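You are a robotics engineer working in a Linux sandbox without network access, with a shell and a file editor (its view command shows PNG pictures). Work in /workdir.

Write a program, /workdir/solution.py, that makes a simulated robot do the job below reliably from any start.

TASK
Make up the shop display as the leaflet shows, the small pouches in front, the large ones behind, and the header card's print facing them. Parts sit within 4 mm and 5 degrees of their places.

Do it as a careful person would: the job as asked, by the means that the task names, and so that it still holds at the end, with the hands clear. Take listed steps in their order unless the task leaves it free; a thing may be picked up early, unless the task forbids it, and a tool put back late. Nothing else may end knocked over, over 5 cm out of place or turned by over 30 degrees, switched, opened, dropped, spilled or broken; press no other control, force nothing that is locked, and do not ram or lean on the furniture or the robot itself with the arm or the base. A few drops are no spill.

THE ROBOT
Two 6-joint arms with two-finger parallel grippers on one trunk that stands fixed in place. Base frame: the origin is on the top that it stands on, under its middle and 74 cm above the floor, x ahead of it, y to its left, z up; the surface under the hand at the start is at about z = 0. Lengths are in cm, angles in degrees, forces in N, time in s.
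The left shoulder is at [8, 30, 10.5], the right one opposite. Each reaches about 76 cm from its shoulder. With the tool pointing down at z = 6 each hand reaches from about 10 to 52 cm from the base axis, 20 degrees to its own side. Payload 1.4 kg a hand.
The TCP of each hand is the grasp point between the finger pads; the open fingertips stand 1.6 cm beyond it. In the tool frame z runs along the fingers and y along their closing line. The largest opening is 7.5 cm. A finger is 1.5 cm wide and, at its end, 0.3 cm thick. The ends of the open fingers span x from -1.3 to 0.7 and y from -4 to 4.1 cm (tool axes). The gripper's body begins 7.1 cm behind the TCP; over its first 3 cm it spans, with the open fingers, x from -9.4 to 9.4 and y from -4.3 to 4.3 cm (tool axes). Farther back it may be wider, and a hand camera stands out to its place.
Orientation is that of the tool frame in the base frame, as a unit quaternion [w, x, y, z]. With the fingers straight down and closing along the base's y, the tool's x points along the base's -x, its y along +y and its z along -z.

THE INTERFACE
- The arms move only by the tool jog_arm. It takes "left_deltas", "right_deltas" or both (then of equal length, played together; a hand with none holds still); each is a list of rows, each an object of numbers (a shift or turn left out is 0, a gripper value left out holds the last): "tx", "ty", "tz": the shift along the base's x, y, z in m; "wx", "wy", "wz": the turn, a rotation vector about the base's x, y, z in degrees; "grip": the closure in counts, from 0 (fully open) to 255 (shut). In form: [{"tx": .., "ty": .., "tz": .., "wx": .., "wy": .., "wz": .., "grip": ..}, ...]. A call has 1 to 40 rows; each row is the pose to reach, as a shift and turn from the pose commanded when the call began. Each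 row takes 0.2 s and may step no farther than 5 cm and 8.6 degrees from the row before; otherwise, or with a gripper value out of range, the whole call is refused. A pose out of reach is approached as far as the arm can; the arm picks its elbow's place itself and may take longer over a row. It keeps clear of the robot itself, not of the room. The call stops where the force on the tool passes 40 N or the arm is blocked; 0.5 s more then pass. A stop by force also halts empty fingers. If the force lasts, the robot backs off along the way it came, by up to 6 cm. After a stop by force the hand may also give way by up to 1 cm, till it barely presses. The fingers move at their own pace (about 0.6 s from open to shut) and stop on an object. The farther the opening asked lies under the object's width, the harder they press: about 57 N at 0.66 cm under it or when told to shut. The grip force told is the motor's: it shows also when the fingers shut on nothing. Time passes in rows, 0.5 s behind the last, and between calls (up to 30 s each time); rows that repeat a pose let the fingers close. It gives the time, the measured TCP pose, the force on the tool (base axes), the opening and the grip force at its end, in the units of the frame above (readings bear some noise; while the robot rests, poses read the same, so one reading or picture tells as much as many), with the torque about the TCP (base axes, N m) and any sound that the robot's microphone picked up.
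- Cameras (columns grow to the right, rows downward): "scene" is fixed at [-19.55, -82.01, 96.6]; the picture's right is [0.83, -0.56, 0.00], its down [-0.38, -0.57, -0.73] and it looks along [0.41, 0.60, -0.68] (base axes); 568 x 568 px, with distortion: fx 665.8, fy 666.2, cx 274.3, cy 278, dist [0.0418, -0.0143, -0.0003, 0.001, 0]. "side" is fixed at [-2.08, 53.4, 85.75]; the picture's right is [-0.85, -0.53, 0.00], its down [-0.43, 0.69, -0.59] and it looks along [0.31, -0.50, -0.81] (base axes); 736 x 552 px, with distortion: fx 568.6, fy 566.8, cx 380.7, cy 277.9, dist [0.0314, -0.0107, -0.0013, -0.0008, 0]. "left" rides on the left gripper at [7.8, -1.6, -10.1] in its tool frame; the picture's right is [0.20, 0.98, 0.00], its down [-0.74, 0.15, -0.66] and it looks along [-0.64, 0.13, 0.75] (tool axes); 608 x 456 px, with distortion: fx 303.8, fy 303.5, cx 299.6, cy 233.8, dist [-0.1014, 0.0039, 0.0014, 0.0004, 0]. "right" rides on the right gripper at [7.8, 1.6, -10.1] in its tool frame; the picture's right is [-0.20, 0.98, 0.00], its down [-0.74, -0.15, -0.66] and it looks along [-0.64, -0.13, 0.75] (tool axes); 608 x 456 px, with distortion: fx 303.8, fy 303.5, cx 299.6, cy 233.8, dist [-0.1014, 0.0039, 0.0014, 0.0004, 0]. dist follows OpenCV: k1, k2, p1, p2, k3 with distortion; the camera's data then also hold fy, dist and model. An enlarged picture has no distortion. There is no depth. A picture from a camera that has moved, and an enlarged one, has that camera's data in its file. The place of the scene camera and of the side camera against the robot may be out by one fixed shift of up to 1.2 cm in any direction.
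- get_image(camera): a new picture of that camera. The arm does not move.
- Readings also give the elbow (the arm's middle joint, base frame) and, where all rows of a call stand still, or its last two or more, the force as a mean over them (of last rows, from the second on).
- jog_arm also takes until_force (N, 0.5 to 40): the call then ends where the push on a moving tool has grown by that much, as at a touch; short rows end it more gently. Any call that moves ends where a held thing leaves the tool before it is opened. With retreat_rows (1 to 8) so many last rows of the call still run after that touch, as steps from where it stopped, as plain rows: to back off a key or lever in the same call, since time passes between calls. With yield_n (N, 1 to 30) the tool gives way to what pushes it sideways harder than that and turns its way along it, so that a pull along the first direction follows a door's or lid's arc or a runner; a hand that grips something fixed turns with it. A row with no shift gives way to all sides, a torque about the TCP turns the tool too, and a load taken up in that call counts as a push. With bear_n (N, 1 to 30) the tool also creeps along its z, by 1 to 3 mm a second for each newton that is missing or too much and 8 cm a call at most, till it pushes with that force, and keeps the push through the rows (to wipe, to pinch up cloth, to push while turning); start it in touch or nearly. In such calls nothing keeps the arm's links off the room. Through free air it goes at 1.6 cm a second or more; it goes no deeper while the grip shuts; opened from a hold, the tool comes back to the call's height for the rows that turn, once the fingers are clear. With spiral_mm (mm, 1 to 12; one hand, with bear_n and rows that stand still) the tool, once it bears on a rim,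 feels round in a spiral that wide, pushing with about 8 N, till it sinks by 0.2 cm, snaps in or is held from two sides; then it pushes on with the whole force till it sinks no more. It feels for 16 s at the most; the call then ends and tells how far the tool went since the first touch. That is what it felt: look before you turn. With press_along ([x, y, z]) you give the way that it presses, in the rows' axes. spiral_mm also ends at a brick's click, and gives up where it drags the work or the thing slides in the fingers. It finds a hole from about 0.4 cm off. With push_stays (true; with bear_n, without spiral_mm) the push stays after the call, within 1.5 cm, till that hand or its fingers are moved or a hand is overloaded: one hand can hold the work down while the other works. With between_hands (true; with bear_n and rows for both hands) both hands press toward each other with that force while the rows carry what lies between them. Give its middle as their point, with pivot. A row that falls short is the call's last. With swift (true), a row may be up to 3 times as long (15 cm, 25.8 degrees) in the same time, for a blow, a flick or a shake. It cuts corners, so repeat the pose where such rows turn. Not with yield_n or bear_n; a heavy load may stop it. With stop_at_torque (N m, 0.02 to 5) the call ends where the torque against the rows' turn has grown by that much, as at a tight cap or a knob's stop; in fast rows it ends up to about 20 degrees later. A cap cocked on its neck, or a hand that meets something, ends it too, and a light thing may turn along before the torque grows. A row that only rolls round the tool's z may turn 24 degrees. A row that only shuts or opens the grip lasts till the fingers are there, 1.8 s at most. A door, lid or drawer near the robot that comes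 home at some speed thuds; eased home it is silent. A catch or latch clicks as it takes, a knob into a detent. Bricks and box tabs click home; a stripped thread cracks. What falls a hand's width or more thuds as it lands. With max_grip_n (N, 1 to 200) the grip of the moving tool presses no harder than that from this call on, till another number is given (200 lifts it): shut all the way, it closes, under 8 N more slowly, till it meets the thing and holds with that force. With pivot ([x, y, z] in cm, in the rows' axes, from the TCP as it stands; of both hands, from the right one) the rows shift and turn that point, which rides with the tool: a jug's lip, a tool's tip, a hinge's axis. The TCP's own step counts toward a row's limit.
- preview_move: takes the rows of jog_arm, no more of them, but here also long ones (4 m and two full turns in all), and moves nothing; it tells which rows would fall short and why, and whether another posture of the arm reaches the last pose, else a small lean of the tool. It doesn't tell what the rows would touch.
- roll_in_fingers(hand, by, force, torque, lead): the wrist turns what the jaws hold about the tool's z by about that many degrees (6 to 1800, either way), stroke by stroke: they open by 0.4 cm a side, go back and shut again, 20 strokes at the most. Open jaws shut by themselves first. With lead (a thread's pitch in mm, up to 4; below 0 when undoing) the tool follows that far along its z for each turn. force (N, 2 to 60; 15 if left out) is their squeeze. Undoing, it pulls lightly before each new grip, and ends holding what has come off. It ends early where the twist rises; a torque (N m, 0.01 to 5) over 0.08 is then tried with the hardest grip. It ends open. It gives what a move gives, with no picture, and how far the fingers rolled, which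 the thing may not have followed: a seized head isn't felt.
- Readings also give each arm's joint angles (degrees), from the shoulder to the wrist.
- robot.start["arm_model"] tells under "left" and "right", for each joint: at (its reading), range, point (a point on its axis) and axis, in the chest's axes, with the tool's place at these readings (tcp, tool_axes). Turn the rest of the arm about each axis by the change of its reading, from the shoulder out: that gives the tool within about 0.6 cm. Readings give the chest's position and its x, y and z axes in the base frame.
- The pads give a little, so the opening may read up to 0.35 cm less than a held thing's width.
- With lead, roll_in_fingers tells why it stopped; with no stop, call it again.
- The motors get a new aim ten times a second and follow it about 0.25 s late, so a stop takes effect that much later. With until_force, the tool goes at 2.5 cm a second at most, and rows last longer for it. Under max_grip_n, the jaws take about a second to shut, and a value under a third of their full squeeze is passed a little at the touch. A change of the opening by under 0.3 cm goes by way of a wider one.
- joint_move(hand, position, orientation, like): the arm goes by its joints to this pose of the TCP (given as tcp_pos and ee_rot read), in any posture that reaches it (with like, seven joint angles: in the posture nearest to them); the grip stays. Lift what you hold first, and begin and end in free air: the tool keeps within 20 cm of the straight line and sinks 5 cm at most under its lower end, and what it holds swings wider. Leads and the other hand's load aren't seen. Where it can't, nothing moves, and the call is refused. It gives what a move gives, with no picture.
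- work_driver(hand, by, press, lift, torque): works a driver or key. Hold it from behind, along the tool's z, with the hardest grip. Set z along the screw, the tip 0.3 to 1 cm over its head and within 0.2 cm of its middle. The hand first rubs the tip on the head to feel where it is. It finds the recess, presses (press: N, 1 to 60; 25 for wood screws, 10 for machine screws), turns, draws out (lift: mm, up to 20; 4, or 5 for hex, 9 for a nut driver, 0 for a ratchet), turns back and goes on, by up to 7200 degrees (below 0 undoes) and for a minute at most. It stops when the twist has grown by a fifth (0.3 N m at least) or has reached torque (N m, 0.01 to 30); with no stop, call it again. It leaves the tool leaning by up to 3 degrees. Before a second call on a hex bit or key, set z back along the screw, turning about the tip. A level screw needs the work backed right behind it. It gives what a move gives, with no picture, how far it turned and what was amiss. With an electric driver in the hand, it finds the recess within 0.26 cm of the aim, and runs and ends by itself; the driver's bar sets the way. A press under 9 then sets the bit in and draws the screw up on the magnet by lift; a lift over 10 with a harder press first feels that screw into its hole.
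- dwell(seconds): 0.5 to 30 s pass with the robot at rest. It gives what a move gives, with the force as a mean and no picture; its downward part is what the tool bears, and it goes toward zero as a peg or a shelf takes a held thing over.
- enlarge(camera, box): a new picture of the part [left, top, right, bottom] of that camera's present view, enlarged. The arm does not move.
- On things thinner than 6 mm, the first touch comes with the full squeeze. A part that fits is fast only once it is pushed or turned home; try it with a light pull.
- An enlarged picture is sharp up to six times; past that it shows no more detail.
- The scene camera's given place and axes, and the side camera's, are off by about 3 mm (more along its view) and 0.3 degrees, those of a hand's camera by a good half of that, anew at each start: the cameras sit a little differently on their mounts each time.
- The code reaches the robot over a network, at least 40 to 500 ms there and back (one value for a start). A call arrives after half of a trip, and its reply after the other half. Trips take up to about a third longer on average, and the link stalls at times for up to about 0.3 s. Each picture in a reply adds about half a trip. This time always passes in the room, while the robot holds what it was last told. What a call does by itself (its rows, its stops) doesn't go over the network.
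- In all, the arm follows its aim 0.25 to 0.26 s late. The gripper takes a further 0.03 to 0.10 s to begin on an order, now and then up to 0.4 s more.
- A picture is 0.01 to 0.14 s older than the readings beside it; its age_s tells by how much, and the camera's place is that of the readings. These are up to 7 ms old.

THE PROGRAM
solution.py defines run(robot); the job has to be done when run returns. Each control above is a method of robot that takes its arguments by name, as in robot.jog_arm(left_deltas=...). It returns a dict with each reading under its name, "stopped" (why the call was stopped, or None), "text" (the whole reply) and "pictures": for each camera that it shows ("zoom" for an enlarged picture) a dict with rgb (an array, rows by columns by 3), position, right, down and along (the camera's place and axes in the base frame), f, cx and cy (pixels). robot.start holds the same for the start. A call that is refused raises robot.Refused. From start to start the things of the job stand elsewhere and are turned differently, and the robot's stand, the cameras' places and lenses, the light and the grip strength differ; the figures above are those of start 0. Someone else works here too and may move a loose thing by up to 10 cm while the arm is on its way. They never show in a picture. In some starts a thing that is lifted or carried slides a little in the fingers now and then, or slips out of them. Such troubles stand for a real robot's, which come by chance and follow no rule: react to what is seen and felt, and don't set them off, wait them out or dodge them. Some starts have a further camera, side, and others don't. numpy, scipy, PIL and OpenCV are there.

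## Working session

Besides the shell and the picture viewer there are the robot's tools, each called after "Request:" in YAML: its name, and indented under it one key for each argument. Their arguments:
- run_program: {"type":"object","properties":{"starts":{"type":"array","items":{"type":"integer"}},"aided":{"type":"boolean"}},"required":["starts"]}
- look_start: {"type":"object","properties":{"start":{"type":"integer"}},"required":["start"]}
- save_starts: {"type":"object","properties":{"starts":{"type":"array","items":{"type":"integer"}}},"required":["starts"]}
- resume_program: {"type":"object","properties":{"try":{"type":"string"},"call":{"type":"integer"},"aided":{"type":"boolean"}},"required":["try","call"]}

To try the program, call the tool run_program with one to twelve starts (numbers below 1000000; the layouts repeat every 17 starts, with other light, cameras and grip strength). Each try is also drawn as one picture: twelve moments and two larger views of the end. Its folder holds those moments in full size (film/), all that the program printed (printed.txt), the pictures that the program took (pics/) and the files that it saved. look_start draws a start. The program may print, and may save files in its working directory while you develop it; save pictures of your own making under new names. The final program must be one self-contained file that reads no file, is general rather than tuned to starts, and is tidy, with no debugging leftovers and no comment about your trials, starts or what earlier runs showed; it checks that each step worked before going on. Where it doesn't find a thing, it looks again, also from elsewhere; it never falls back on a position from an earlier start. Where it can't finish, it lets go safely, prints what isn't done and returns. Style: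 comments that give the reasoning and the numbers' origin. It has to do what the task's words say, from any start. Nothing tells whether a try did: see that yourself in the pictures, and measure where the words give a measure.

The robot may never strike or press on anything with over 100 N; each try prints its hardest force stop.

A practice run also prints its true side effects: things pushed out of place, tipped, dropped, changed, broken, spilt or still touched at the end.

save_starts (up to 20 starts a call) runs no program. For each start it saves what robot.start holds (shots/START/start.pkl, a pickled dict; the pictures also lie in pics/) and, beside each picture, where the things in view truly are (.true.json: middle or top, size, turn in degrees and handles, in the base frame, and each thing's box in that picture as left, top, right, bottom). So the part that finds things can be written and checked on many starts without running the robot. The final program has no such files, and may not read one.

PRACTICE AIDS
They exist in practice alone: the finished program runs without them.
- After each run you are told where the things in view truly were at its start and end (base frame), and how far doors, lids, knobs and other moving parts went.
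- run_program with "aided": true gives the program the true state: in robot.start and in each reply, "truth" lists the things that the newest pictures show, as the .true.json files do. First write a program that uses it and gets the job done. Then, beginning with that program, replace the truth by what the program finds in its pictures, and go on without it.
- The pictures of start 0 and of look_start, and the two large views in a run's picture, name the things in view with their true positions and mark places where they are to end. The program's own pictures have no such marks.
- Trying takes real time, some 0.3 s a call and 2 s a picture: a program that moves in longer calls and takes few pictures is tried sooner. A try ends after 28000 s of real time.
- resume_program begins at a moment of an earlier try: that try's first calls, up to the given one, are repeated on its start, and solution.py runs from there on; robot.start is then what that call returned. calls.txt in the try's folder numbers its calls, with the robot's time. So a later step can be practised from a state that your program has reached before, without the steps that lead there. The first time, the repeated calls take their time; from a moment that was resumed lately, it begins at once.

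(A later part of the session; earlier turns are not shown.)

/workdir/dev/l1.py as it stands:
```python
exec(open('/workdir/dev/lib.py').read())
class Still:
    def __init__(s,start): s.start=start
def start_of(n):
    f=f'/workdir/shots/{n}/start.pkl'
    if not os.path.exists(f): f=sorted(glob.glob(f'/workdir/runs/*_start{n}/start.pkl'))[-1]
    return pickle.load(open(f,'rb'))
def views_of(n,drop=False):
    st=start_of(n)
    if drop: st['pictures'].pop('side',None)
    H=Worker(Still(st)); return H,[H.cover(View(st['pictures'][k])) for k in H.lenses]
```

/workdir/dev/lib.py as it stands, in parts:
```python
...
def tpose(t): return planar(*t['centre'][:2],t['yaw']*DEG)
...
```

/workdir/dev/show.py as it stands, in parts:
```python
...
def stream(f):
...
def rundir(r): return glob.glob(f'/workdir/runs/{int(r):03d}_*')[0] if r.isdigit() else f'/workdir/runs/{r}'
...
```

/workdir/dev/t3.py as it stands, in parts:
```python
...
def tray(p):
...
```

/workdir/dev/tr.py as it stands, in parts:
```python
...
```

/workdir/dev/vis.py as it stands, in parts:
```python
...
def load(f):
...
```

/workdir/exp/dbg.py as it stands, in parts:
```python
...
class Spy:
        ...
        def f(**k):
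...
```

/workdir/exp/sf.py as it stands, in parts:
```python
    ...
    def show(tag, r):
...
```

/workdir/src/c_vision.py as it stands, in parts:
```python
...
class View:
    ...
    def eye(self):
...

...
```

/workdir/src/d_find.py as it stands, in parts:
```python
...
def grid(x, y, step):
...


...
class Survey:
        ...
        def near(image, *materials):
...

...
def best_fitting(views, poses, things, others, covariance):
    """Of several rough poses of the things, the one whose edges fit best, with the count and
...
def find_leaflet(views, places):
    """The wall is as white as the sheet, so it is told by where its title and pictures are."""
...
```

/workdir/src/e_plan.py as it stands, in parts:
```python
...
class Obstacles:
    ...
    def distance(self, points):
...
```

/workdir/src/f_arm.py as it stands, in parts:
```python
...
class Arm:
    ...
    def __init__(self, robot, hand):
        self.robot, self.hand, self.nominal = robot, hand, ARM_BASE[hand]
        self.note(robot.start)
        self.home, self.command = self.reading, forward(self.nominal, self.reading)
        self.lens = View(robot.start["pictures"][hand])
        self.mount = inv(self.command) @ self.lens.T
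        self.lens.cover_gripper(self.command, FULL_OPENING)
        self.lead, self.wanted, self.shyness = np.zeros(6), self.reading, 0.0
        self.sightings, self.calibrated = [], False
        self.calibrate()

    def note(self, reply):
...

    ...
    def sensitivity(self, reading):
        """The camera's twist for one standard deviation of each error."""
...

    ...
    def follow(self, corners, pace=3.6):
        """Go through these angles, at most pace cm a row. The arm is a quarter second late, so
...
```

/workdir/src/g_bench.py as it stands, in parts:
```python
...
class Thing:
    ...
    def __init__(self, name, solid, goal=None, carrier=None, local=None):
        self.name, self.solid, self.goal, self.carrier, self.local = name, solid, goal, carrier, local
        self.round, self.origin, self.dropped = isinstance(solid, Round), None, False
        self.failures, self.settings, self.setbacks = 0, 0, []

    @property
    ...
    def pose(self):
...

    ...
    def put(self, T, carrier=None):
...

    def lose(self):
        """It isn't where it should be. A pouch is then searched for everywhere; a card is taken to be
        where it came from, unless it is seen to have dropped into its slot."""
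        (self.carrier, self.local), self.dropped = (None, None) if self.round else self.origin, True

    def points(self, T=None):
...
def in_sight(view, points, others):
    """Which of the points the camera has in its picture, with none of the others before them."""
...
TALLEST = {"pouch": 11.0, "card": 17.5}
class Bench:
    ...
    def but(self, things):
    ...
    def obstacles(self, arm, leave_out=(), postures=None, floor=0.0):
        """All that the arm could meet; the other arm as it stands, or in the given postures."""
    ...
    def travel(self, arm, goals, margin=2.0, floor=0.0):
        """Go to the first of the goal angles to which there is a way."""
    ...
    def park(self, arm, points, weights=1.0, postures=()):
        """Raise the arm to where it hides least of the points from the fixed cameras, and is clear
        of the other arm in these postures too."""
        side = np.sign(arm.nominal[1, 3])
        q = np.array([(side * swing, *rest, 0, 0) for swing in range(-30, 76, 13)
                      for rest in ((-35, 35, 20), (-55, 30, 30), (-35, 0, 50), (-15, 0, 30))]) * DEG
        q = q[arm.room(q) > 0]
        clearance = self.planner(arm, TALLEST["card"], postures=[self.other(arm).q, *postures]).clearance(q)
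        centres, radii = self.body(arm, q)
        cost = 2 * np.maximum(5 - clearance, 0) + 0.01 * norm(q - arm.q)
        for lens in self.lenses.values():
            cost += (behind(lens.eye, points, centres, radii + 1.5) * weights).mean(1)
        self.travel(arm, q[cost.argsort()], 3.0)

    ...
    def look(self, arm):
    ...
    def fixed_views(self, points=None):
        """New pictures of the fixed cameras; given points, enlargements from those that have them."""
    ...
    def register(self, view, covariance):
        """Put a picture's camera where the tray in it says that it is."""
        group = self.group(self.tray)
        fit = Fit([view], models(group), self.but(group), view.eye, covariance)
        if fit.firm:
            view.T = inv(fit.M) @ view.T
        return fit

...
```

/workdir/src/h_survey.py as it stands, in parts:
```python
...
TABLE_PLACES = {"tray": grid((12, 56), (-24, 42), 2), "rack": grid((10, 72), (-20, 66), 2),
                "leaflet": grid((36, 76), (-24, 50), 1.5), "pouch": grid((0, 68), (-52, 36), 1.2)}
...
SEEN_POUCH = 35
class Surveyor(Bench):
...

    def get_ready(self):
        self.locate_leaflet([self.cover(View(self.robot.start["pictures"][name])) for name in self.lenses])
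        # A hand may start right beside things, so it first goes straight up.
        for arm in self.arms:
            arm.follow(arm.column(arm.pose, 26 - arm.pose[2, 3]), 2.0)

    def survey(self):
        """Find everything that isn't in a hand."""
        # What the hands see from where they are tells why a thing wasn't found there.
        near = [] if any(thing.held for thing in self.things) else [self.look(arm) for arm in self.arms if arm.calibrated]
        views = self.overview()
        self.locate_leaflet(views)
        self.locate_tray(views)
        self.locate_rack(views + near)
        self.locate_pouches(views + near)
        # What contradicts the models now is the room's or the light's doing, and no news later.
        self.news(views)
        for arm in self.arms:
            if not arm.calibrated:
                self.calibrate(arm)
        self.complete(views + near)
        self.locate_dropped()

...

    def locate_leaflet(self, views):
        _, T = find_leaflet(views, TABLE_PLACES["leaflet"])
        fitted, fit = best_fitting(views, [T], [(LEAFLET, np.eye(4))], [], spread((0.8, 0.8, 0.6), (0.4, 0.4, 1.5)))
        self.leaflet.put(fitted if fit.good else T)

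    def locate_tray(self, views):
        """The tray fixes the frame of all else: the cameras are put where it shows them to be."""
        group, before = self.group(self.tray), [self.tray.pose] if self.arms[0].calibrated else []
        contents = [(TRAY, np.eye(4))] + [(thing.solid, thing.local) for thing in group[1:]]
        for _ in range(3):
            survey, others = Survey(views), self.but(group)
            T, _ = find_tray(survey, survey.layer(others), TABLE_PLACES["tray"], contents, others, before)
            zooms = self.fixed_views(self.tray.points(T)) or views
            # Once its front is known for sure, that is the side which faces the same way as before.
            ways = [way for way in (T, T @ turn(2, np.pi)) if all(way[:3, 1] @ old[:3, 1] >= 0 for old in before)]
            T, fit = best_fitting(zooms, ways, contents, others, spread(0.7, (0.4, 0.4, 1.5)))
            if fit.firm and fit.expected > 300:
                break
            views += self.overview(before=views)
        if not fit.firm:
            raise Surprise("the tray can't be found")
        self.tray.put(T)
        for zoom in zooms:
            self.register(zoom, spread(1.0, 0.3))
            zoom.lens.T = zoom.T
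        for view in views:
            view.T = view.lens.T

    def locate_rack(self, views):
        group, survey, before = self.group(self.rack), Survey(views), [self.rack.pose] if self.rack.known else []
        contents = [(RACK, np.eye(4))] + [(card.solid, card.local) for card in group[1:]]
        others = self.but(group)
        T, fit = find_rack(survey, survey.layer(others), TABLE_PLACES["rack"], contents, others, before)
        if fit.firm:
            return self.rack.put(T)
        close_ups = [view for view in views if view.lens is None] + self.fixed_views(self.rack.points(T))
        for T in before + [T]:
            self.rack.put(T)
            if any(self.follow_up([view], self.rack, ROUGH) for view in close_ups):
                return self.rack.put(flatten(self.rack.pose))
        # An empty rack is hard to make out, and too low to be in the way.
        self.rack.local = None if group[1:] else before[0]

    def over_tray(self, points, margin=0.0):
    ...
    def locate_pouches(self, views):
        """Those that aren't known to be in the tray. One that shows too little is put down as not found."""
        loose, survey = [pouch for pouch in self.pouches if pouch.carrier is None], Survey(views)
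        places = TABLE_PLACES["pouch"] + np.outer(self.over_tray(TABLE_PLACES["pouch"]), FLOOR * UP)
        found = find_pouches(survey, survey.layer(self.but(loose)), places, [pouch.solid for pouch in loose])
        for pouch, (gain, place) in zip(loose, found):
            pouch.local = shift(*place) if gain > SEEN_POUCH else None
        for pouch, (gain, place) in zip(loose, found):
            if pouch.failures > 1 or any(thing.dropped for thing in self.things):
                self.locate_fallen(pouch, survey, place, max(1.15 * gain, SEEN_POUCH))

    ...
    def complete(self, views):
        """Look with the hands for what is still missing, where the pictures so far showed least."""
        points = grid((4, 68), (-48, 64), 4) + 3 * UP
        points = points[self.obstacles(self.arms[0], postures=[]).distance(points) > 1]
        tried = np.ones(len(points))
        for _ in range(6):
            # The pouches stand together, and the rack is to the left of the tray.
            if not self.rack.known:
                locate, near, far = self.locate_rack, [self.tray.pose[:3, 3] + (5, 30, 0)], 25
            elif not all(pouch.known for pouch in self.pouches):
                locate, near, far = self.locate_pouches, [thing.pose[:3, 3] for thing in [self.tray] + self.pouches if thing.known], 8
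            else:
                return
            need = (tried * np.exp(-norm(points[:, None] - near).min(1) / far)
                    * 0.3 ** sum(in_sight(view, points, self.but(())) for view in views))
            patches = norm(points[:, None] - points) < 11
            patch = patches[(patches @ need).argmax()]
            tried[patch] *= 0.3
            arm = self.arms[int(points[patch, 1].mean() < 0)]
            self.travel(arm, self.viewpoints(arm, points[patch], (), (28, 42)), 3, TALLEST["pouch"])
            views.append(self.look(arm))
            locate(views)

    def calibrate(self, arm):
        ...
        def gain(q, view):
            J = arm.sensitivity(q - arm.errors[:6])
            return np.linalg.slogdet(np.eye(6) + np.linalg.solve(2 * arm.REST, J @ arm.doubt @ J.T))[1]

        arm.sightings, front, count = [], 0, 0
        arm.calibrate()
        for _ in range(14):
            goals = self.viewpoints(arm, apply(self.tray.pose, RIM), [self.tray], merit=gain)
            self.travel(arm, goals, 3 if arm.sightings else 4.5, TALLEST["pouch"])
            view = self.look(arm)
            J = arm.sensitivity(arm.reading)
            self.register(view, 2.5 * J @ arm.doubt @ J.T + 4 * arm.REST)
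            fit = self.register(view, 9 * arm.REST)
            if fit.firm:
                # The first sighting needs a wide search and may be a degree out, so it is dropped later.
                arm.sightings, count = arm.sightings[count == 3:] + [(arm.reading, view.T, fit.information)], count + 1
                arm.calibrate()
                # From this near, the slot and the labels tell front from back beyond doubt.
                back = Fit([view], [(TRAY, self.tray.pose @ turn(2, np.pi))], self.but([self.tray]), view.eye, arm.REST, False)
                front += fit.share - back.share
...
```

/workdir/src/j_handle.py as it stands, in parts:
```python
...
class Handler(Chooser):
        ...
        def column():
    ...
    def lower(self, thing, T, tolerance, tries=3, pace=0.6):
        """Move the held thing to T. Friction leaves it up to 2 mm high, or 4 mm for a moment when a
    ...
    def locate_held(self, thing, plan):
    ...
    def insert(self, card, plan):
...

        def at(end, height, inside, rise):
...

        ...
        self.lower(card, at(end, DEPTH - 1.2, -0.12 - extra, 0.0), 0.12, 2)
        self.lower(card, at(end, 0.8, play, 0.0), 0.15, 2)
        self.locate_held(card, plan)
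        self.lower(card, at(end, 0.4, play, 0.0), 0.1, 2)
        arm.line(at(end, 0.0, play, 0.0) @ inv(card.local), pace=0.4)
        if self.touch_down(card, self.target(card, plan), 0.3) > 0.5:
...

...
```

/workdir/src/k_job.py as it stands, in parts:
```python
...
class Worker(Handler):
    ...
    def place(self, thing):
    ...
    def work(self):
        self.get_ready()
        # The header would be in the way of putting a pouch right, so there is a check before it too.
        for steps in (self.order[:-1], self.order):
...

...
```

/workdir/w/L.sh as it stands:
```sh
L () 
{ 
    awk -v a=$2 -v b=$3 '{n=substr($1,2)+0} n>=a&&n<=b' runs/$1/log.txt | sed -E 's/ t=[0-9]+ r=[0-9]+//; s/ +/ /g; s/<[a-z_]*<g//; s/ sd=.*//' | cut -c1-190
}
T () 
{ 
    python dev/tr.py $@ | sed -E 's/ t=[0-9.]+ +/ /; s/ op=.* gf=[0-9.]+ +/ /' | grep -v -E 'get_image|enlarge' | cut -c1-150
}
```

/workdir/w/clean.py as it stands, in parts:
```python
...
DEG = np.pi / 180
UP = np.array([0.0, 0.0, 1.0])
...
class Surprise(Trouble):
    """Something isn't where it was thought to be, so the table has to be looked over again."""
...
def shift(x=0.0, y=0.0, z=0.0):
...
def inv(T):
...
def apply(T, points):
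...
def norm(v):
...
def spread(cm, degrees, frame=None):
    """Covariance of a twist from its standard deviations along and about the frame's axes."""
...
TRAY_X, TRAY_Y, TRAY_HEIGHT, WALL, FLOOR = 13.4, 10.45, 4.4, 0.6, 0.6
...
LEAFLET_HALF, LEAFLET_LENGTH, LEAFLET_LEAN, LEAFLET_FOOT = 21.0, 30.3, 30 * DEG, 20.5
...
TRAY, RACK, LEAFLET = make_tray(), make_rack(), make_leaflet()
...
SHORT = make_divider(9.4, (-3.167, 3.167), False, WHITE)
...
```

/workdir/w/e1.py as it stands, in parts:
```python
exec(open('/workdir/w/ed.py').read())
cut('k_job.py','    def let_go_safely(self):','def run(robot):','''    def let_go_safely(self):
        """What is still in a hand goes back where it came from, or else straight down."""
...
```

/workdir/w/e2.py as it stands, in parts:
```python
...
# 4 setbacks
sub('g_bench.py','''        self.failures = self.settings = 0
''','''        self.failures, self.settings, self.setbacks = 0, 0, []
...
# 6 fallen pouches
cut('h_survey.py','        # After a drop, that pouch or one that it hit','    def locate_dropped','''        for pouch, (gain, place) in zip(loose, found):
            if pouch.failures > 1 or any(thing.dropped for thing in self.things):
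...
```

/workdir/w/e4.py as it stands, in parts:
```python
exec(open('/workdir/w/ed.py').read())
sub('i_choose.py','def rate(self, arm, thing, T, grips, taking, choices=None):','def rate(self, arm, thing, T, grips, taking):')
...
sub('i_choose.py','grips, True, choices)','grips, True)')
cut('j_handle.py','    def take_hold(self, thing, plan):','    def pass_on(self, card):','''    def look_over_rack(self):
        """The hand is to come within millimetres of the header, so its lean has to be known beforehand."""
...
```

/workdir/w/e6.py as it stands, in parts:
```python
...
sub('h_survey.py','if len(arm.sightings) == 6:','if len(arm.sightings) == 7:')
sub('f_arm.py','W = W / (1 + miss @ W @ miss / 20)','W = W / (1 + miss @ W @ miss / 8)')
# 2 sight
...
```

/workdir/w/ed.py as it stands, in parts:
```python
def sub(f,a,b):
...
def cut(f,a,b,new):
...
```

View /workdir/w/o.png

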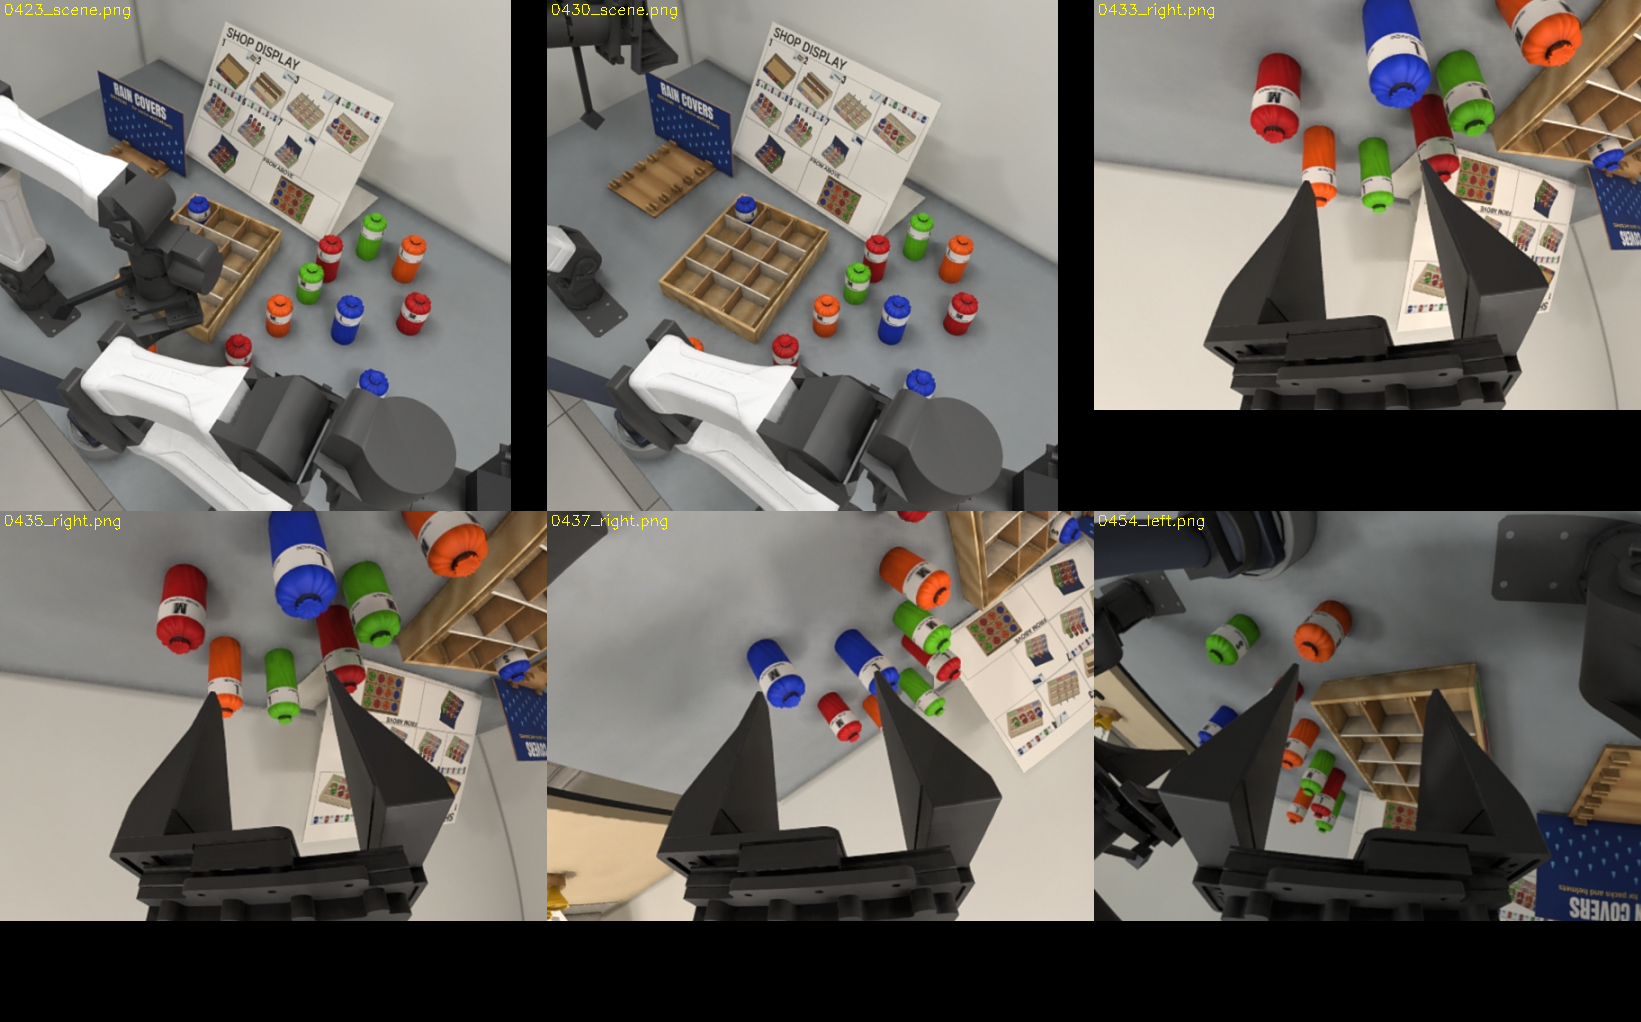

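```bash
cd /workdir && cat w/l2.out; grep -h -E 'TRUTH' runs/024_start1{41,52,53,54,55,57}/log.txt | cut -c1-140 | grep -v -E 'header card.*tilt (.) \1$' | head -30; . w/L.sh; L 024_start153 205 300 | grep -E 'settle|!!|MEASURED|make_room' | cut -c1-150 | head -50
```

```text
[8 t=22 r=35] ** TRUTH medium blue pouch [23.7, -11.0, 3.6] -> [32.6, -31.9, 4.5] yaw -90.0 -72.0 tilt 0 0
[8 t=22 r=35] ** TRUTH medium orange pouch [32.6, -31.9, 4.5] -> [31.7, -13.7, 4.5] yaw -72.0 -77.0 tilt 0 0
[8 t=22 r=35] ** TRUTH medium red pouch [31.7, -13.7, 4.5] -> [43.6, -30.9, 4.5] yaw -77.0 -111.0 tilt 0 0
[8 t=22 r=35] ** TRUTH medium green pouch [43.6, -30.9, 4.5] -> [41.2, -11.6, 4.5] yaw -111.0 -61.0 tilt 0 0
[8 t=22 r=35] ** TRUTH large blue pouch [41.2, -11.6, 4.5] -> [38.7, -22.2, 5.4] yaw -61.0 -87.0 tilt 0 0
[8 t=22 r=35] ** TRUTH large orange pouch [38.7, -22.2, 5.4] -> [55.7, -21.1, 5.4] yaw -87.0 -83.0 tilt 0 0
[12 t=50 r=164] ** TRUTH small green pouch [32.6, -31.9, 4.5] -> [23.7, -11.0, 3.6] yaw -72.0 -90.0 tilt 0 0
[12 t=50 r=164] ** TRUTH medium blue pouch [31.7, -13.7, 4.5] -> [32.6, -31.9, 4.5] yaw -77.0 -72.0 tilt 0 0
[12 t=50 r=164] ** TRUTH medium orange pouch [43.6, -30.9, 4.5] -> [31.7, -13.7, 4.5] yaw -111.0 -77.0 tilt 0 0
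[12 t=50 r=164] ** TRUTH medium red pouch [41.2, -11.6, 4.5] -> [43.6, -30.9, 4.5] yaw -61.0 -111.0 tilt 0 0
[12 t=50 r=164] ** TRUTH medium green pouch [38.7, -22.2, 5.4] -> [41.2, -11.6, 4.5] yaw -87.0 -61.0 tilt 0 0
[12 t=50 r=164] ** TRUTH large blue pouch [55.7, -21.1, 5.4] -> [38.7, -22.2, 5.4] yaw -83.0 -87.0 tilt 0 0
[87 t=270 r=687] ** TRUTH header card [34.7, 42.0, 9.0] -> [35.6, 42.3, 9.1] yaw -74.0 -74.0 tilt 5 3
[358 t=750 r=1611] ** TRUTH header card [35.8, 42.4, 9.0] -> [34.7, 42.1, 9.0] yaw -74.0 -74.0 tilt 5 3
[413 t=842 r=1786] ** TRUTH medium blue pouch [23.7, -11.0, 3.6] -> [32.6, -31.9, 4.5] yaw -90.0 -72.0 tilt 0 0
[413 t=842 r=1786] ** TRUTH medium orange pouch [32.6, -31.9, 4.5] -> [31.7, -13.7, 4.5] yaw -72.0 -77.0 tilt 0 0
[413 t=842 r=1786] ** TRUTH medium red pouch [31.7, -13.7, 4.5] -> [43.6, -30.9, 4.5] yaw -77.0 -111.0 tilt 0 0
[413 t=842 r=1786] ** TRUTH medium green pouch [43.6, -30.9, 4.5] -> [41.2, -11.6, 4.5] yaw -111.0 -61.0 tilt 0 0
[413 t=842 r=1786] ** TRUTH large blue pouch [41.2, -11.6, 4.5] -> [38.7, -22.2, 5.4] yaw -61.0 -87.0 tilt 0 0
[413 t=842 r=1786] ** TRUTH large orange pouch [38.7, -22.2, 5.4] -> [55.7, -21.1, 5.4] yaw -87.0 -83.0 tilt 0 0
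[422 t=864 r=1806] ** TRUTH small green pouch [32.6, -31.9, 4.5] -> [23.7, -11.0, 3.6] yaw -72.0 -90.0 tilt 0 0
[422 t=864 r=1806] ** TRUTH medium blue pouch [31.7, -13.7, 4.5] -> [32.6, -31.9, 4.5] yaw -77.0 -72.0 tilt 0 0
[422 t=864 r=1806] ** TRUTH medium orange pouch [43.6, -30.9, 4.5] -> [31.7, -13.7, 4.5] yaw -111.0 -77.0 tilt 0 0
[422 t=864 r=1806] ** TRUTH medium red pouch [41.2, -11.6, 4.5] -> [43.6, -30.9, 4.5] yaw -61.0 -111.0 tilt 0 0
[422 t=864 r=1806] ** TRUTH medium green pouch [38.7, -22.2, 5.4] -> [41.2, -11.6, 4.5] yaw -87.0 -61.0 tilt 0 0
[422 t=864 r=1806] ** TRUTH large blue pouch [55.7, -21.1, 5.4] -> [38.7, -22.2, 5.4] yaw -83.0 -87.0 tilt 0 0
[505 t=1008 r=1987] ** TRUTH medium blue pouch [23.7, -11.0, 3.6] -> [32.6, -31.9, 4.5] yaw -90.0 -72.0 tilt 0 0
[505 t=1008 r=1987] ** TRUTH medium orange pouch [32.6, -31.9, 4.5] -> [31.7, -13.7, 4.5] yaw -72.0 -77.0 tilt 0 0
[505 t=1008 r=1987] ** TRUTH medium red pouch [31.7, -13.7, 4.5] -> [43.6, -30.9, 4.5] yaw -77.0 -111.0 tilt 0 0
[505 t=1008 r=1987] ** TRUTH medium green pouch [43.6, -30.9, 4.5] -> [41.2, -11.6, 4.5] yaw -111.0 -61.0 tilt 0 0
[205] MEASURED short divider 1 True [ 0.01 -0.01 0.03 -0.01 -0.07 0.07]
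[207] settle 1 [ 0.02 0. -0.04 0.03 0. -0.08] F [0.7, -1.7, 0.3]
[211] MEASURED short divider 1 True [-0.01 -0. -0.02 -0.01 0.05 -0.01]
[215] settle 3 [ 0.03 -0.01 -0.1 0.06 -0. -0.01] F [0.2, 0.5, 0.0]
[216] settle 0 [ 0.01 -0.04 0.09 0.01 -0.04 0.1 ] F [0.2, 0.0, 0.3]
[219] settle 2 [ 0.02 -0.08 0. 0. -0.08 -0.09] F [-1.2, 0.3, -0.3]
[222] settle 2 [ 0.06 -0.08 -0. 0.14 -0.09 -0.03] F [0.1, -0.1, -0.1]
[225] settle 2 [ 0.15 -0.12 1.03 0.07 -0.11 0.78] F [0.6, 0.3, 10.1]
[226] settle 1 [ 0.12 -0.15 1.04 0.05 -0.15 0.77] F [-0.3, 0.0, 9.2]
[227] settle 1 [ 0.1 -0.16 1.04 0.1 -0.16 0.77] F [-0.3, 0.1, 10.1]
[227] !! insert Trouble("the short divider 1 doesn't go in") 
[230] > make_room short divider 1 Plan(2.1 left grip=[ 0.83 -0.01 3.56] 0 - [0. 0.] [0. 0.] None)
[236] MEASURED short divider 1 True [-0.02 -0.01 -0.02 0. 0.08 0.06]
[241] MEASURED short divider 1 True [ 0.02 -0. -0.01 -0. 0.07 -0.02]
[243] settle 1 [ 0.03 -0. -0.05 0.01 -0. -0.08] F [0.3, -1.9, 1.2]
[247] MEASURED short divider 1 True [-0.01 0. -0.03 -0.01 0.03 -0.06]
[248] settle 0 [-0.05 0.03 0.05 -0.03 0.02 -0.01] F [-3.3, 2.2, -1.8]
[250] settle 1 [-0.02 0.05 0.05 -0.01 0.04 -0.04] F [0.3, -1.1, 0.5]
[253] settle 2 [ 0.03 -0.09 -0.03 0.02 -0.09 -0.12] F [-0.9, -0.4, -0.7]
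[256] settle 2 [ 0.14 -0.08 -0.04 0.09 -0.07 -0.04] F [-0.4, 0.3, -0.1]
[259] settle 2 [ 0.1 -0.08 0.99 0.11 -0.08 0.84] F [2.5, -2.6, 12.2]
[260] settle 1 [ 0.09 -0.11 0.99 0.1 -0.11 0.84] F [1.6, -1.2, 10.8]
[261] settle 1 [ 0.08 -0.12 0.99 0.09 -0.12 0.84] F [2.3, -1.5, 11.5]
[261] !! insert Trouble("the short divider 1 doesn't go in") 
[264] > make_room short divider 1 Plan(4.1 left grip=[ 0.85 -0.02 3.51] -0 - [0. 0.] [0. 0.] None)
[270] MEASURED short divider 1 True [ 0.03 0. 0.07 0.03 -0.14 0.09]
[275] MEASURED short divider 1 True [ 0. 0. -0.03 -0.02 -0. -0.05]
[277] settle 1 [ 0. -0.01 -0.17 -0. -0.01 -0.13] F [0.6, -1.8, 0.5]
[281] MEASURED short divider 1 True [-0.01 0. 0. -0.01 0.02 -0.03]
[283] settle 1 [-0.01 -0.02 -0.03 0.01 -0.02 -0.05] F [1.1, -1.3, 0.4]
[285] settle 1 [ 0.07 0.08 -0.04 0.04 0.08 -0.06] F [1.1, -1.7, 1.3]
[289] settle 3 [ 0.06 -0.13 0.07 0.08 -0.14 -0.05] F [-0.2, -1.1, -0.9]
[292] settle 2 [ 0.19 -0.15 -0.1 0.15 -0.14 -0.12] F [1.3, -2.4, 0.3]
[295] settle 2 [ 0.19 -0.11 0.96 0.13 -0.11 0.8 ] F [-0.3, 0.4, 10.0]
[296] settle 1 [ 0.19 -0.09 0.99 0.16 -0.09 0.77] F [0.7, -0.6, 10.2]
[297] settle 1 [ 0.15 -0.12 0.97 0.12 -0.12 0.75] F [0.7, -0.8, 9.7]
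[297] !! insert Trouble("the short divider 1 doesn't go in") 
```

```bash
cd /workdir && cat > dev/t4.py <<'E'
# python dev/t4.py run idx calls.. : true pose of thing idx in the tray frame, and of the long dividers
exec(open('/workdir/dev/show.py').read().split("if __name__")[0])
tr=dict(stream(rundir(sys.argv[1])+'/truth.pkl'))
for n in map(int,sys.argv[3:]):
    t=tr[n]; T=tpose(t[0]); f=lambda x:(apply(inv(T),x['centre']).round(2).tolist(),(x['yaw']-t[0]['yaw']+45)%90-45,x['tilt'])
    print(n,[f(t[int(i)]) for i in sys.argv[2].split(',')])
E
python dev/t4.py 024_start153 1,4,5 211 216 219 222 225 227 256 259 292 295; . w/L.sh; L 024_start153 297 345 | grep -E 'settle|!!|make_room|let_go' | cut -c1-150 | head -20;  python dev/t4.py 024_start153 1 $(seq 318 2 340)
```

```text
211 [([-6.38, -0.46, 7.3], 0.0, 3), ([0.01, -3.51, 2.5], 0.0, 0), ([-0.05, 2.91, 2.5], 0.0, 0)]
216 [([-6.28, -0.45, 6.3], 0.0, 3), ([0.01, -3.51, 2.5], 0.0, 0), ([-0.05, 2.91, 2.5], 0.0, 0)]
219 [([-6.41, -0.16, 6.1], 0.0, 4), ([0.01, -3.51, 2.5], 0.0, 0), ([-0.05, 2.91, 2.5], 0.0, 0)]
222 [([-6.1, -0.23, 5.1], 0.0, 1), ([0.01, -3.51, 2.5], 0.0, 1), ([0.05, 2.92, 2.5], 0.0, 1)]
225 [([-6.29, -0.35, 4.2], 0.0, 2), ([-0.09, -3.52, 2.5], 0.0, 1), ([-0.04, 2.81, 2.5], 0.0, 1)]
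227 [([-6.19, -0.34, 4.2], 0.0, 2), ([-0.08, -3.62, 2.5], 0.0, 1), ([-0.04, 2.81, 2.5], 0.0, 1)]
256 [([-6.2, -0.24, 5.0], 0.0, 1), ([-0.09, -3.52, 2.5], 0.0, 1), ([0.05, 2.92, 2.5], 0.0, 1)]
259 [([-6.19, -0.34, 4.3], 0.0, 1), ([-0.09, -3.52, 2.5], 0.0, 1), ([0.05, 2.92, 2.5], 0.0, 0)]
292 [([-6.2, -0.24, 5.0], 0.0, 1), ([-0.09, -3.52, 2.5], 0.0, 1), ([0.05, 2.92, 2.5], 0.0, 1)]
295 [([-6.19, -0.34, 4.2], 0.0, 1), ([-0.09, -3.52, 2.5], 0.0, 0), ([0.05, 2.82, 2.5], 0.0, 0)]
[297] settle 1 [ 0.15 -0.12 0.97 0.12 -0.12 0.75] F [0.7, -0.8, 9.7]
[297] !! insert Trouble("the short divider 1 doesn't go in") 
[307] > make_room short divider 1 Plan(6.1 left grip=[ 0.82 -0.02 3.54] -0 - [0. 0.] [0. 0.] None)
[322] settle 2 [ 0.02 -0.01 0.11 0.05 -0.02 0.02] F [-0.9, 1.0, -1.1]
[329] settle 2 [-0.04 0.02 -0.03 -0.01 0.02 -0.04] F [-1.7, 2.4, -0.4]
[331] settle 1 [-0.08 -0.02 -0.09 -0.05 -0.03 -0.1 ] F [-0.1, -0.5, 0.7]
[334] settle 2 [ 0.05 -0.05 0.16 0.03 -0.05 0.08] F [-1.7, -0.8, 0.1]
[337] settle 2 [ 0.04 -0.09 0.02 0.04 -0.09 -0.03] F [-0.8, 0.0, -0.4]
[340] settle 2 [ 0.03 0.08 -0.38 -0.03 0.08 -0.21] F [2.3, -2.0, 1.0]
318 [([-6.29, -0.35, 9.0], 0.0, 1)]
320 [([-6.39, -0.36, 7.3], 0.0, 3)]
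322 [([-6.38, -0.46, 7.5], 0.0, 4)]
324 [([-6.38, -0.46, 7.5], 0.0, 4)]
326 [([-6.38, -0.46, 7.5], 0.0, 4)]
328 [([-6.4, -0.26, 6.9], 0.0, 4)]
330 [([-6.28, -0.45, 6.6], 0.0, 4)]
332 [([-6.51, -0.17, 5.7], 0.0, 3)]
334 [([-6.42, -0.06, 6.3], 0.0, 4)]
336 [([-6.2, -0.24, 5.2], 0.0, 1)]
338 [([-6.4, -0.26, 3.5], 0.0, 1)]
340 [([-6.4, -0.26, 3.0], 0.0, 0)]
```

```bash
cd /workdir && grep -h "doesn't go" runs/02[0-4]_*/log.txt /dev/null -H | grep '!!' | cut -c1-110; . w/L.sh; L 024_start154 245 266 | grep -E 'settle|!!' | cut -c1-150 | tail -5;  L 024_start156 300 321 | grep -E 'settle|!!' | cut -c1-150 | tail -5; cat w/l2.out
```

```text
runs/020_start101/log.txt:[166 t=367 r=821] !! insert Trouble("the long divider 2 doesn't go in") 
runs/020_start101/log.txt:[253 t=495 r=1089] !! insert Trouble("the short divider 1 doesn't go in") 
runs/020_start102/log.txt:[77 t=184 r=501] !! insert Trouble("the long divider 1 doesn't go in") 
runs/020_start103/log.txt:[193 t=345 r=789] !! insert Trouble("the short divider 1 doesn't go in") 
runs/020_start107/log.txt:[847 t=1647 r=2770] !! insert Trouble("the header card doesn't go home") 
runs/022_start105/log.txt:[665 t=1271 r=2009] !! stand Trouble("the large red pouch doesn't go in") 
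runs/022_start116/log.txt:[546 t=981 r=1822] !! stand Trouble("the medium blue pouch doesn't go in") 
runs/023_start143/log.txt:[266 t=420 r=920] !! insert Trouble("the short divider 2 doesn't go in") 
runs/024_start153/log.txt:[227 t=419 r=1042] !! insert Trouble("the short divider 1 doesn't go in") 
runs/024_start153/log.txt:[261 t=456 r=1117] !! insert Trouble("the short divider 1 doesn't go in") 
runs/024_start153/log.txt:[297 t=495 r=1204] !! insert Trouble("the short divider 1 doesn't go in") 
runs/024_start154/log.txt:[265 t=542 r=1128] !! insert Trouble("the short divider 2 doesn't go in") 
runs/024_start156/log.txt:[320 t=621 r=1292] !! insert Trouble("the short divider 3 doesn't go in") 
[260] settle 1 [ 0.07 -0.04 0.08 0.06 -0.02 0.01] F [-1.4, 0.0, 0.4]
[263] settle 2 [ 0.08 -0.17 1.03 0.08 -0.11 0.73] F [-2.3, 0.3, 10.2]
[264] settle 1 [ 0.12 -0.14 1.02 0.12 -0.16 0.77] F [-1.1, -1.4, 10.6]
[265] settle 1 [ 0.12 -0.15 1.06 0.13 -0.13 0.8 ] F [-1.9, 1.2, 10.9]
[265] !! insert Trouble("the short divider 2 doesn't go in") 
[315] settle 1 [ 0.1 -0.06 -0.02 0.07 -0.06 -0.03] F [-0.1, 0.0, 0.0]
[318] settle 2 [ 0.22 -0.12 0.98 0.19 -0.13 0.77] F [0.2, 0.2, 11.4]
[319] settle 1 [ 0.2 -0.19 0.99 0.18 -0.19 0.8 ] F [0.3, 0.6, 13.7]
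[320] settle 1 [ 0.21 -0.2 1.01 0.19 -0.21 0.8 ] F [0.3, -0.9, 13.3]
[320] !! insert Trouble("the short divider 3 doesn't go in") 
```

```bash
cd /workdir && . w/L.sh; L 024_start154 492 512 | cut -c1-150 | grep -v 'sight (8\|sight (10'; T 024_start154 496 508 10; L 024_start139 596 612 | grep -v fit# | cut -c1-150; grep -E '^60[5-9] ' runs/024_start139/spy.txt | cut -c1-420 | tail -2
```

```text
[495] fit#365 fitted<follow_up<views_of_tray TRAY views=1 share=0.80 worst=0.74 n=650 x=[-0.09 0.03 0.04 0.25 -0.17 0.04]
[495] fit#366 inspect<confirm<move (7.1, 6) views=1 share=0.89 worst=0.81 n=47 x=[-0.07 0.03 0. -0. -0. -0. ]
[495] fit#367 inspect<confirm<move (7.1, 6) views=1 share=0.89 worst=0.81 n=47 x=[-0.09 0.03 0. -0.1 0.31 0. ]
[495] OFFSET small red pouch 0.06 [ 0.03 -0.05 0. ]
[495] CHECKPOINT 495
[495] === MOVE small green pouch
[495] > move small green pouch
[495] > plan small green pouch
[495] > make_room small green pouch Plan(3.8 right grip=[0. 0. 5.1] 0 + [15. 0.] [165. 0.] [16. -6.])
[495] > give_way left 1.50
[495] > fetch small green pouch Plan(3.8 right grip=[0. 0. 5.1] 0 + [15. 0.] [165. 0.] [16. -6.])
[497] > glance
[499] news 0
[500] fit#368 sight (7.1, 7) views=1 share=0.96 worst=0.86 n=51 x=[-0.02 -0.7 0.04 -0.09 0.06 0. ]
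[501] ** TRUTH small green pouch [25.2, -16.8, 3.6] -> [35.1, -15.2, 3.6] yaw -53.0 -58.0 tilt 0 0
[501] settle 0 [-0.02 0.12 -0. -0.03 0.12 -0. ] F [-0.1, -0.1, 1.4]
[501] settle 0 [-0.02 0.12 -0. -0.03 0.12 -0. ] F [-0.1, -0.1, 1.4]
[503] settle 1 [ 0. -0.08 -0.08 0.01 -0.08 -0.08] F [-1.8, 0.0, -0.2]
[503] settle 0 [ 0. -0.08 -0.08 0.01 -0.08 -0.08] F [-1.8, 0.0, -0.2]
[506] !! fetch Surprise('the fingers missed the small green pouch') 
[506] > get_clear
[509] > give_way right 0.30
[510] > give_way left 0.30
[511] > survey
496 right rows=3 24 tcp=[44.7,-36.75,37.91] F=[-1.5,0.7,-1.4] M=[-0.01,-0.03,0.01] ([25.2, -16.8, 3.6], -53.0, 0) 
497 right rows=14  tcp=[24.89,-15.94,13.56] F=[-1.3,-1.6,-0.5] M=[0.03,-0.08,0.02] ([25.2, -16.8, 3.6], -53.0, 0) 
501 right rows=6  tcp=[24.96,-16.51,8.11] F=[-0.1,-0.1,1.4] M=[-0.01,0.04,-0.01] ([35.1, -15.2, 3.6], -58.0, 0) 
502 right rows=3  tcp=[24.78,-16.52,5.49] F=[0.2,0.0,0.8] M=[-0.02,0.03,-0.01] ([35.1, -15.2, 3.6], -58.0, 0) 
503 right rows=3  tcp=[24.97,-16.69,5.31] F=[-1.8,0.0,-0.2] M=[-0.02,0.03,-0.08] ([35.1, -15.2, 3.6], -58.0, 0) 
504 right rows=3 255 tcp=[24.97,-16.7,5.18] F=[-2.1,-0.9,-0.3] M=[-0.04,-0.01,0.01] ([35.1, -15.2, 3.6], -58.0, 0) 
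505 right rows=1  tcp=[24.97,-16.62,5.15] F=[0.7,0.0,0.6] M=[-0.04,0.02,0.0] ([35.1, -15.2, 3.6], -58.0, 0) 
506 right rows=6  tcp=[24.81,-16.77,13.33] F=[-0.6,-2.5,-2.8] M=[0.02,-0.03,0.06] ([35.1, -15.2, 3.6], -58.0, 0) 
507 left rows=1  tcp=[37.0,15.67,12.66] F=[2.0,-1.2,0.8] M=[0.0,0.01,0.01] ([35.1, -15.2, 3.6], -58.0, 0) 
508 right rows=1  tcp=[24.78,-16.77,13.31] F=[1.5,0.9,-0.2] M=[0.01,0.03,0.0] ([35.1, -15.2, 3.6], -58.0, 0) 
[600] settle 4 [ 0.1 -0.08 0.12] F [-1.8, 1.8, 4.5]
[601] MEASURED medium orange pouch True [ 0.01 -0. -0.01 0. 0.04 0. ]
[606] settle 4 [ 0.07 -0.09 0.16] F [-1.2, 0.4, 4.5]
[607] MEASURED medium orange pouch True [ 0.01 0. -0.01 0. 0.04 0. ]
[609] !! stand Trouble('the left arm fell short') 
[609] > get_clear
[611] > give_way right 0.30
[612] > survey
608 t=1212.8 jog_arm left rows=3 58 tcp=[34.97, 10.07, 8.0] F=[-0.1, -0.4, 1.0] M=[-0.02, -0.01, -0.02] op=5.75 gf=0.0 stop=None real=2.1 ["left hand out of reach, approached as far as the arm can: row 1 (row 1: the arm can't take that pose from this posture; short by 0.0 cm and 3.0 degrees)", "left joints allow a turn about the tool's z of: [230.0, -10.0]"]
609 t=1214.0 joint_move left rows=0  tcp=[34.98, 10.08, 7.99] F=[0.1, 1.3, 0.5] M=[-0.02, 0.01, 0.0] op=5.75 gf=0.0 stop=None real=0.6 []
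```

```bash
cd /workdir && sleep 200; cat w/l2.out; python -c "
import numpy as np
r=np.load('w/l2.npy')
for d in (0,1):
    s=r[r[:,2]==d]; print(len(s),np.percentile(s[:,5],[0,5,10,25,50]),np.percentile(s[:,6],[50,90,97,100]))
"; pgrep -f l2.py
```

```text
25 [163.47539783 172.42717803 200.59515595 265.65776819 314.82662946] [24.09720463 57.18645915 77.12095225 84.1672231 ]
25 [-99.         -99.         -99.         -99.         144.57928854] [38.54893172 52.78230174 55.35776097 60.26396453]
12640
12651
12652
```

```bash
cd /workdir && cat > w/t.py <<'E'
exec(open('/workdir/w/ed.py').read())
cut('h_survey.py','    def get_ready(self):','        # What the hands see from','''    def get_ready(self):
        """The leaflet and the walls behind it limit where the arms may go. Till it is found, they only go
        straight up, as a hand may start right beside things, and then back toward the robot."""
        self.locate_leaflet(self.fixed_views())
        for arm in self.arms:
            arm.follow(arm.column(arm.pose, max(26 - arm.pose[2, 3], 0)), 2.0)
        for swing in (45, 20, 0):
            if not self.leaflet.known:
                for arm in self.arms:
                    self.travel(arm, [np.array([-arm.side * swing, -55, 30, 30, 0, 0]) * DEG])
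                self.locate_leaflet(self.fixed_views())
        if not self.leaflet.known:
            raise Surprise("the leaflet can't be found")

    def survey(self):
        """Find everything that isn't in a hand."""
        if not self.tray.known:
            self.get_ready()
''')
cut('h_survey.py','    def locate_leaflet(self, views):','    def locate_tray','''    def locate_leaflet(self, views):
        """In plain view it gains 100 to 450; other patterns gain up to 90, but their edges don't fit."""
        gain, T = find_leaflet(views, TABLE_PLACES["leaflet"])
        fitted, fit = best_fitting(views, [T], [(LEAFLET, np.eye(4))], [], spread((0.8, 0.8, 0.6), (0.4, 0.4, 1.5)))
        if gain > (50 if fit.good else 140):
            self.leaflet.put(fitted if fit.good else T)

''')
sub('k_job.py','        self.get_ready()\n','')
sub('f_arm.py','''        self.note(robot.start)
''','''        self.side = np.sign(self.nominal[1, 3])
        self.note(robot.start)
''')
sub('g_bench.py','''        side = np.sign(arm.nominal[1, 3])
        q = np.array([(side * swing,''','''        q = np.array([(arm.side * swing,''')
# registration
sub('g_bench.py','''        """Put a picture's camera where the tray in it says that it is."""''','''        """Put a picture's camera where the tray in it says that it is; the fit tells whether to trust that."""''')
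sub('g_bench.py','''        if fit.firm:
            view.T = inv(fit.M) @ view.T
''','''        view.T = inv(fit.M) @ view.T
''')
sub('h_survey.py','''            self.register(zoom, spread(1.0, 0.3))
            zoom.lens.T = zoom.T
''','''            if self.register(zoom, spread(1.0, 0.3)).firm:
                zoom.lens.T = zoom.T
''')
sub('h_survey.py','''            self.travel(arm, goals, 3 if arm.sightings else 4.5, TALLEST["pouch"])
            view = self.look(arm)
            J = arm.sensitivity(arm.reading)
            self.register(view, 2.5 * J @ arm.doubt @ J.T + 4 * arm.REST)
            fit = self.register(view, 9 * arm.REST)
''','''            self.travel(arm, goals[norm(goals - arm.q) > 20 * DEG], 3 if arm.sightings else 4.5, TALLEST["pouch"])
            view = self.look(arm)
            J = arm.sensitivity(arm.reading)
            # A search over many degrees may end on the edge next to the right one; the next starts from there.
            for scale in (2.5, 1.0, 0.4):
                if self.register(view, scale * J @ arm.doubt @ J.T + 4 * arm.REST).firm:
                    break
            fit = self.register(view, 9 * arm.REST)
''')
# last seen
sub('g_bench.py','''        self.failures, self.settings, self.setbacks = 0, 0, []
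''','''        self.failures, self.settings, self.setbacks, self.last_seen = 0, 0, [], np.full(3, np.inf)
''')
sub('g_bench.py','''        (self.carrier, self.local), self.dropped = (None, None) if self.round else self.origin, True
''','''        self.last_seen, self.dropped = self.pose[:3, 3] * (1, 1, 0), True
        self.carrier, self.local = (None, None) if self.round else self.origin
''')
sub('h_survey.py','''        places = TABLE_PLACES["pouch"] + np.outer(self.over_tray(TABLE_PLACES["pouch"]), FLOOR * UP)
''','''        # The leaflet's drawings have the pouches' colours, so the ground under it is left out.
        local = apply(inv(self.leaflet.pose), TABLE_PLACES["pouch"])
        places = TABLE_PLACES["pouch"][(local[:, 0] < 0) | (np.abs(local[:, 1]) > LEAFLET_HALF)]
        places = places + np.outer(self.over_tray(places), FLOOR * UP)
''')
sub('h_survey.py','''            pouch.local = shift(*place) if gain > SEEN_POUCH else None
''','''            pouch.last_seen = pouch.pose[:3, 3] if pouch.known else pouch.last_seen
            pouch.local = shift(*place) if gain > SEEN_POUCH else None
''')
cut('h_survey.py','''        points = grid((4, 68), (-48, 64), 4) + 3 * UP''','''            patches = norm''','''        def near(places, reach):
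            return np.exp(-norm(points[:, None] - places).min(1) / reach)

        points = grid((4, 68), (-48, 64), 4) + 3 * UP
        points = points[self.obstacles(self.arms[0], postures=[]).distance(points) > 1]
        tried = np.ones(len(points))
        for _ in range(6):
            missing = [pouch.last_seen for pouch in self.pouches if not pouch.known]
            # The rack is to the left of the tray. A pouch is near where it was, or among the others.
            if not self.rack.known:
                locate, likely = self.locate_rack, near([self.tray.pose[:3, 3] + (5, 30, 0)], 25)
            elif missing:
                found = [thing.pose[:3, 3] for thing in [self.tray] + self.pouches if thing.known]
                locate, likely = self.locate_pouches, 10 * near(missing, 8) + near(found, 8)
            else:
                return
            need = tried * likely * 0.3 ** sum(in_sight(view, points, self.but(())) for view in views)
''')
# short dividers
sub('j_handle.py','''        self.lower(card, at(end, 0.8, play, 0.0), 0.15, 2)
        self.locate_held(card, plan)
        self.lower(card, at(end, 0.4, play, 0.0), 0.1, 2)
''','''        # A short divider has to find the slots of the long ones when it is 1.85 cm above its place.
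        for height in (2.5, 0.8) if card.solid is SHORT else (0.8,):
            self.lower(card, at(end, height, play, 0.0), 0.15, 2)
            self.locate_held(card, plan)
            self.lower(card, at(end, height - 0.4, play, 0.0), 0.1, 2)
''')
E
python w/t.py; cat exp/restore.py; grep -n 'get_ready' -r exp dev/dry2.py src; sleep 120; cat w/l2.out
```

```text
def restore(B, d):
    deref = lambda c: None if c is None else B.arms[c == 'right'] if isinstance(c, str) else B.things[c]
    for t, (c, T, o, rest) in zip(B.things, d['things']):
        t.carrier, t.local, t.origin = deref(c), T, o and (deref(o[0]), o[1]); t.__dict__.update(rest)
    for k, (T, c) in d['lenses'].items(): B.lenses[k].T, B.lenses[k].clutter = T, c
    for a, v in zip(B.arms, d['arms']): a.__dict__.update(v)
    RNG.bit_generator.state = d['rng']; B.doubtful = d['doubtful']
exp/dbg.py:96:        Worker.get_ready = lambda s: restore(s, d)
exp/hooks.py:1:for _n in 'look_over_rack tip_back locate_fallen give_way get_ready survey overview locate_leaflet locate_tray locate_rack locate_pouches complete calibrate make_room fetch pass_on bring stand insert let_go check get_clear let_go_safely glance plan move'.split():
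src/h_survey.py:13:    def get_ready(self):
src/h_survey.py:30:            self.get_ready()
```

```bash
cd /workdir && sed -i 's/        Worker.get_ready = lambda s: restore(s, d)/        _work = Worker.work; Worker.work = lambda s: (restore(s, d), _work(s))/' exp/dbg.py && while pgrep -f l2.py >/dev/null; do sleep 5; done; cat w/l2.out; python -c "
import numpy as np
r=np.load('w/l2.npy')
for d in (0,1):
    s=r[r[:,2]==d]; print(len(s),np.percentile(s[:,5],[0,5,10,25,50]),np.percentile(s[:,6],[50,90,97,100]))
"
```

```text
drop 0 bad 0 unknown 0 err pct [1.048 1.879 2.268] [0.335 1.527 1.928] margin pct [132.652 163.92  201.339 322.493] fit good 1.0 t 9.947387360110142
drop 1 bad 2 unknown 0 err pct [1.176 2.28  3.082] [0.339 1.915 3.472] margin pct [  0.948  43.71   80.241 136.999] fit good 0.8811881188118812 t 5.0155436898222066
453 11 1 27.6 6.73 25.4 47.6 0.0615 4 5.29
465 6 1 33.5 13.8 35.5 42.4 0.129 4 4.84
470 11 1 3.08 3.47 37.3 36.4 0.444 36 4.64
101 [133.84108347 196.12791061 237.51337713 295.57950127 356.18629986] [ 28.71574706  73.5928933  111.90506655 187.42280048]
101 [ 25.43816423  80.76166558 118.26964071 147.7652967  196.37575495] [ 42.35557586  80.90156651  96.9716152  121.00566542]
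```

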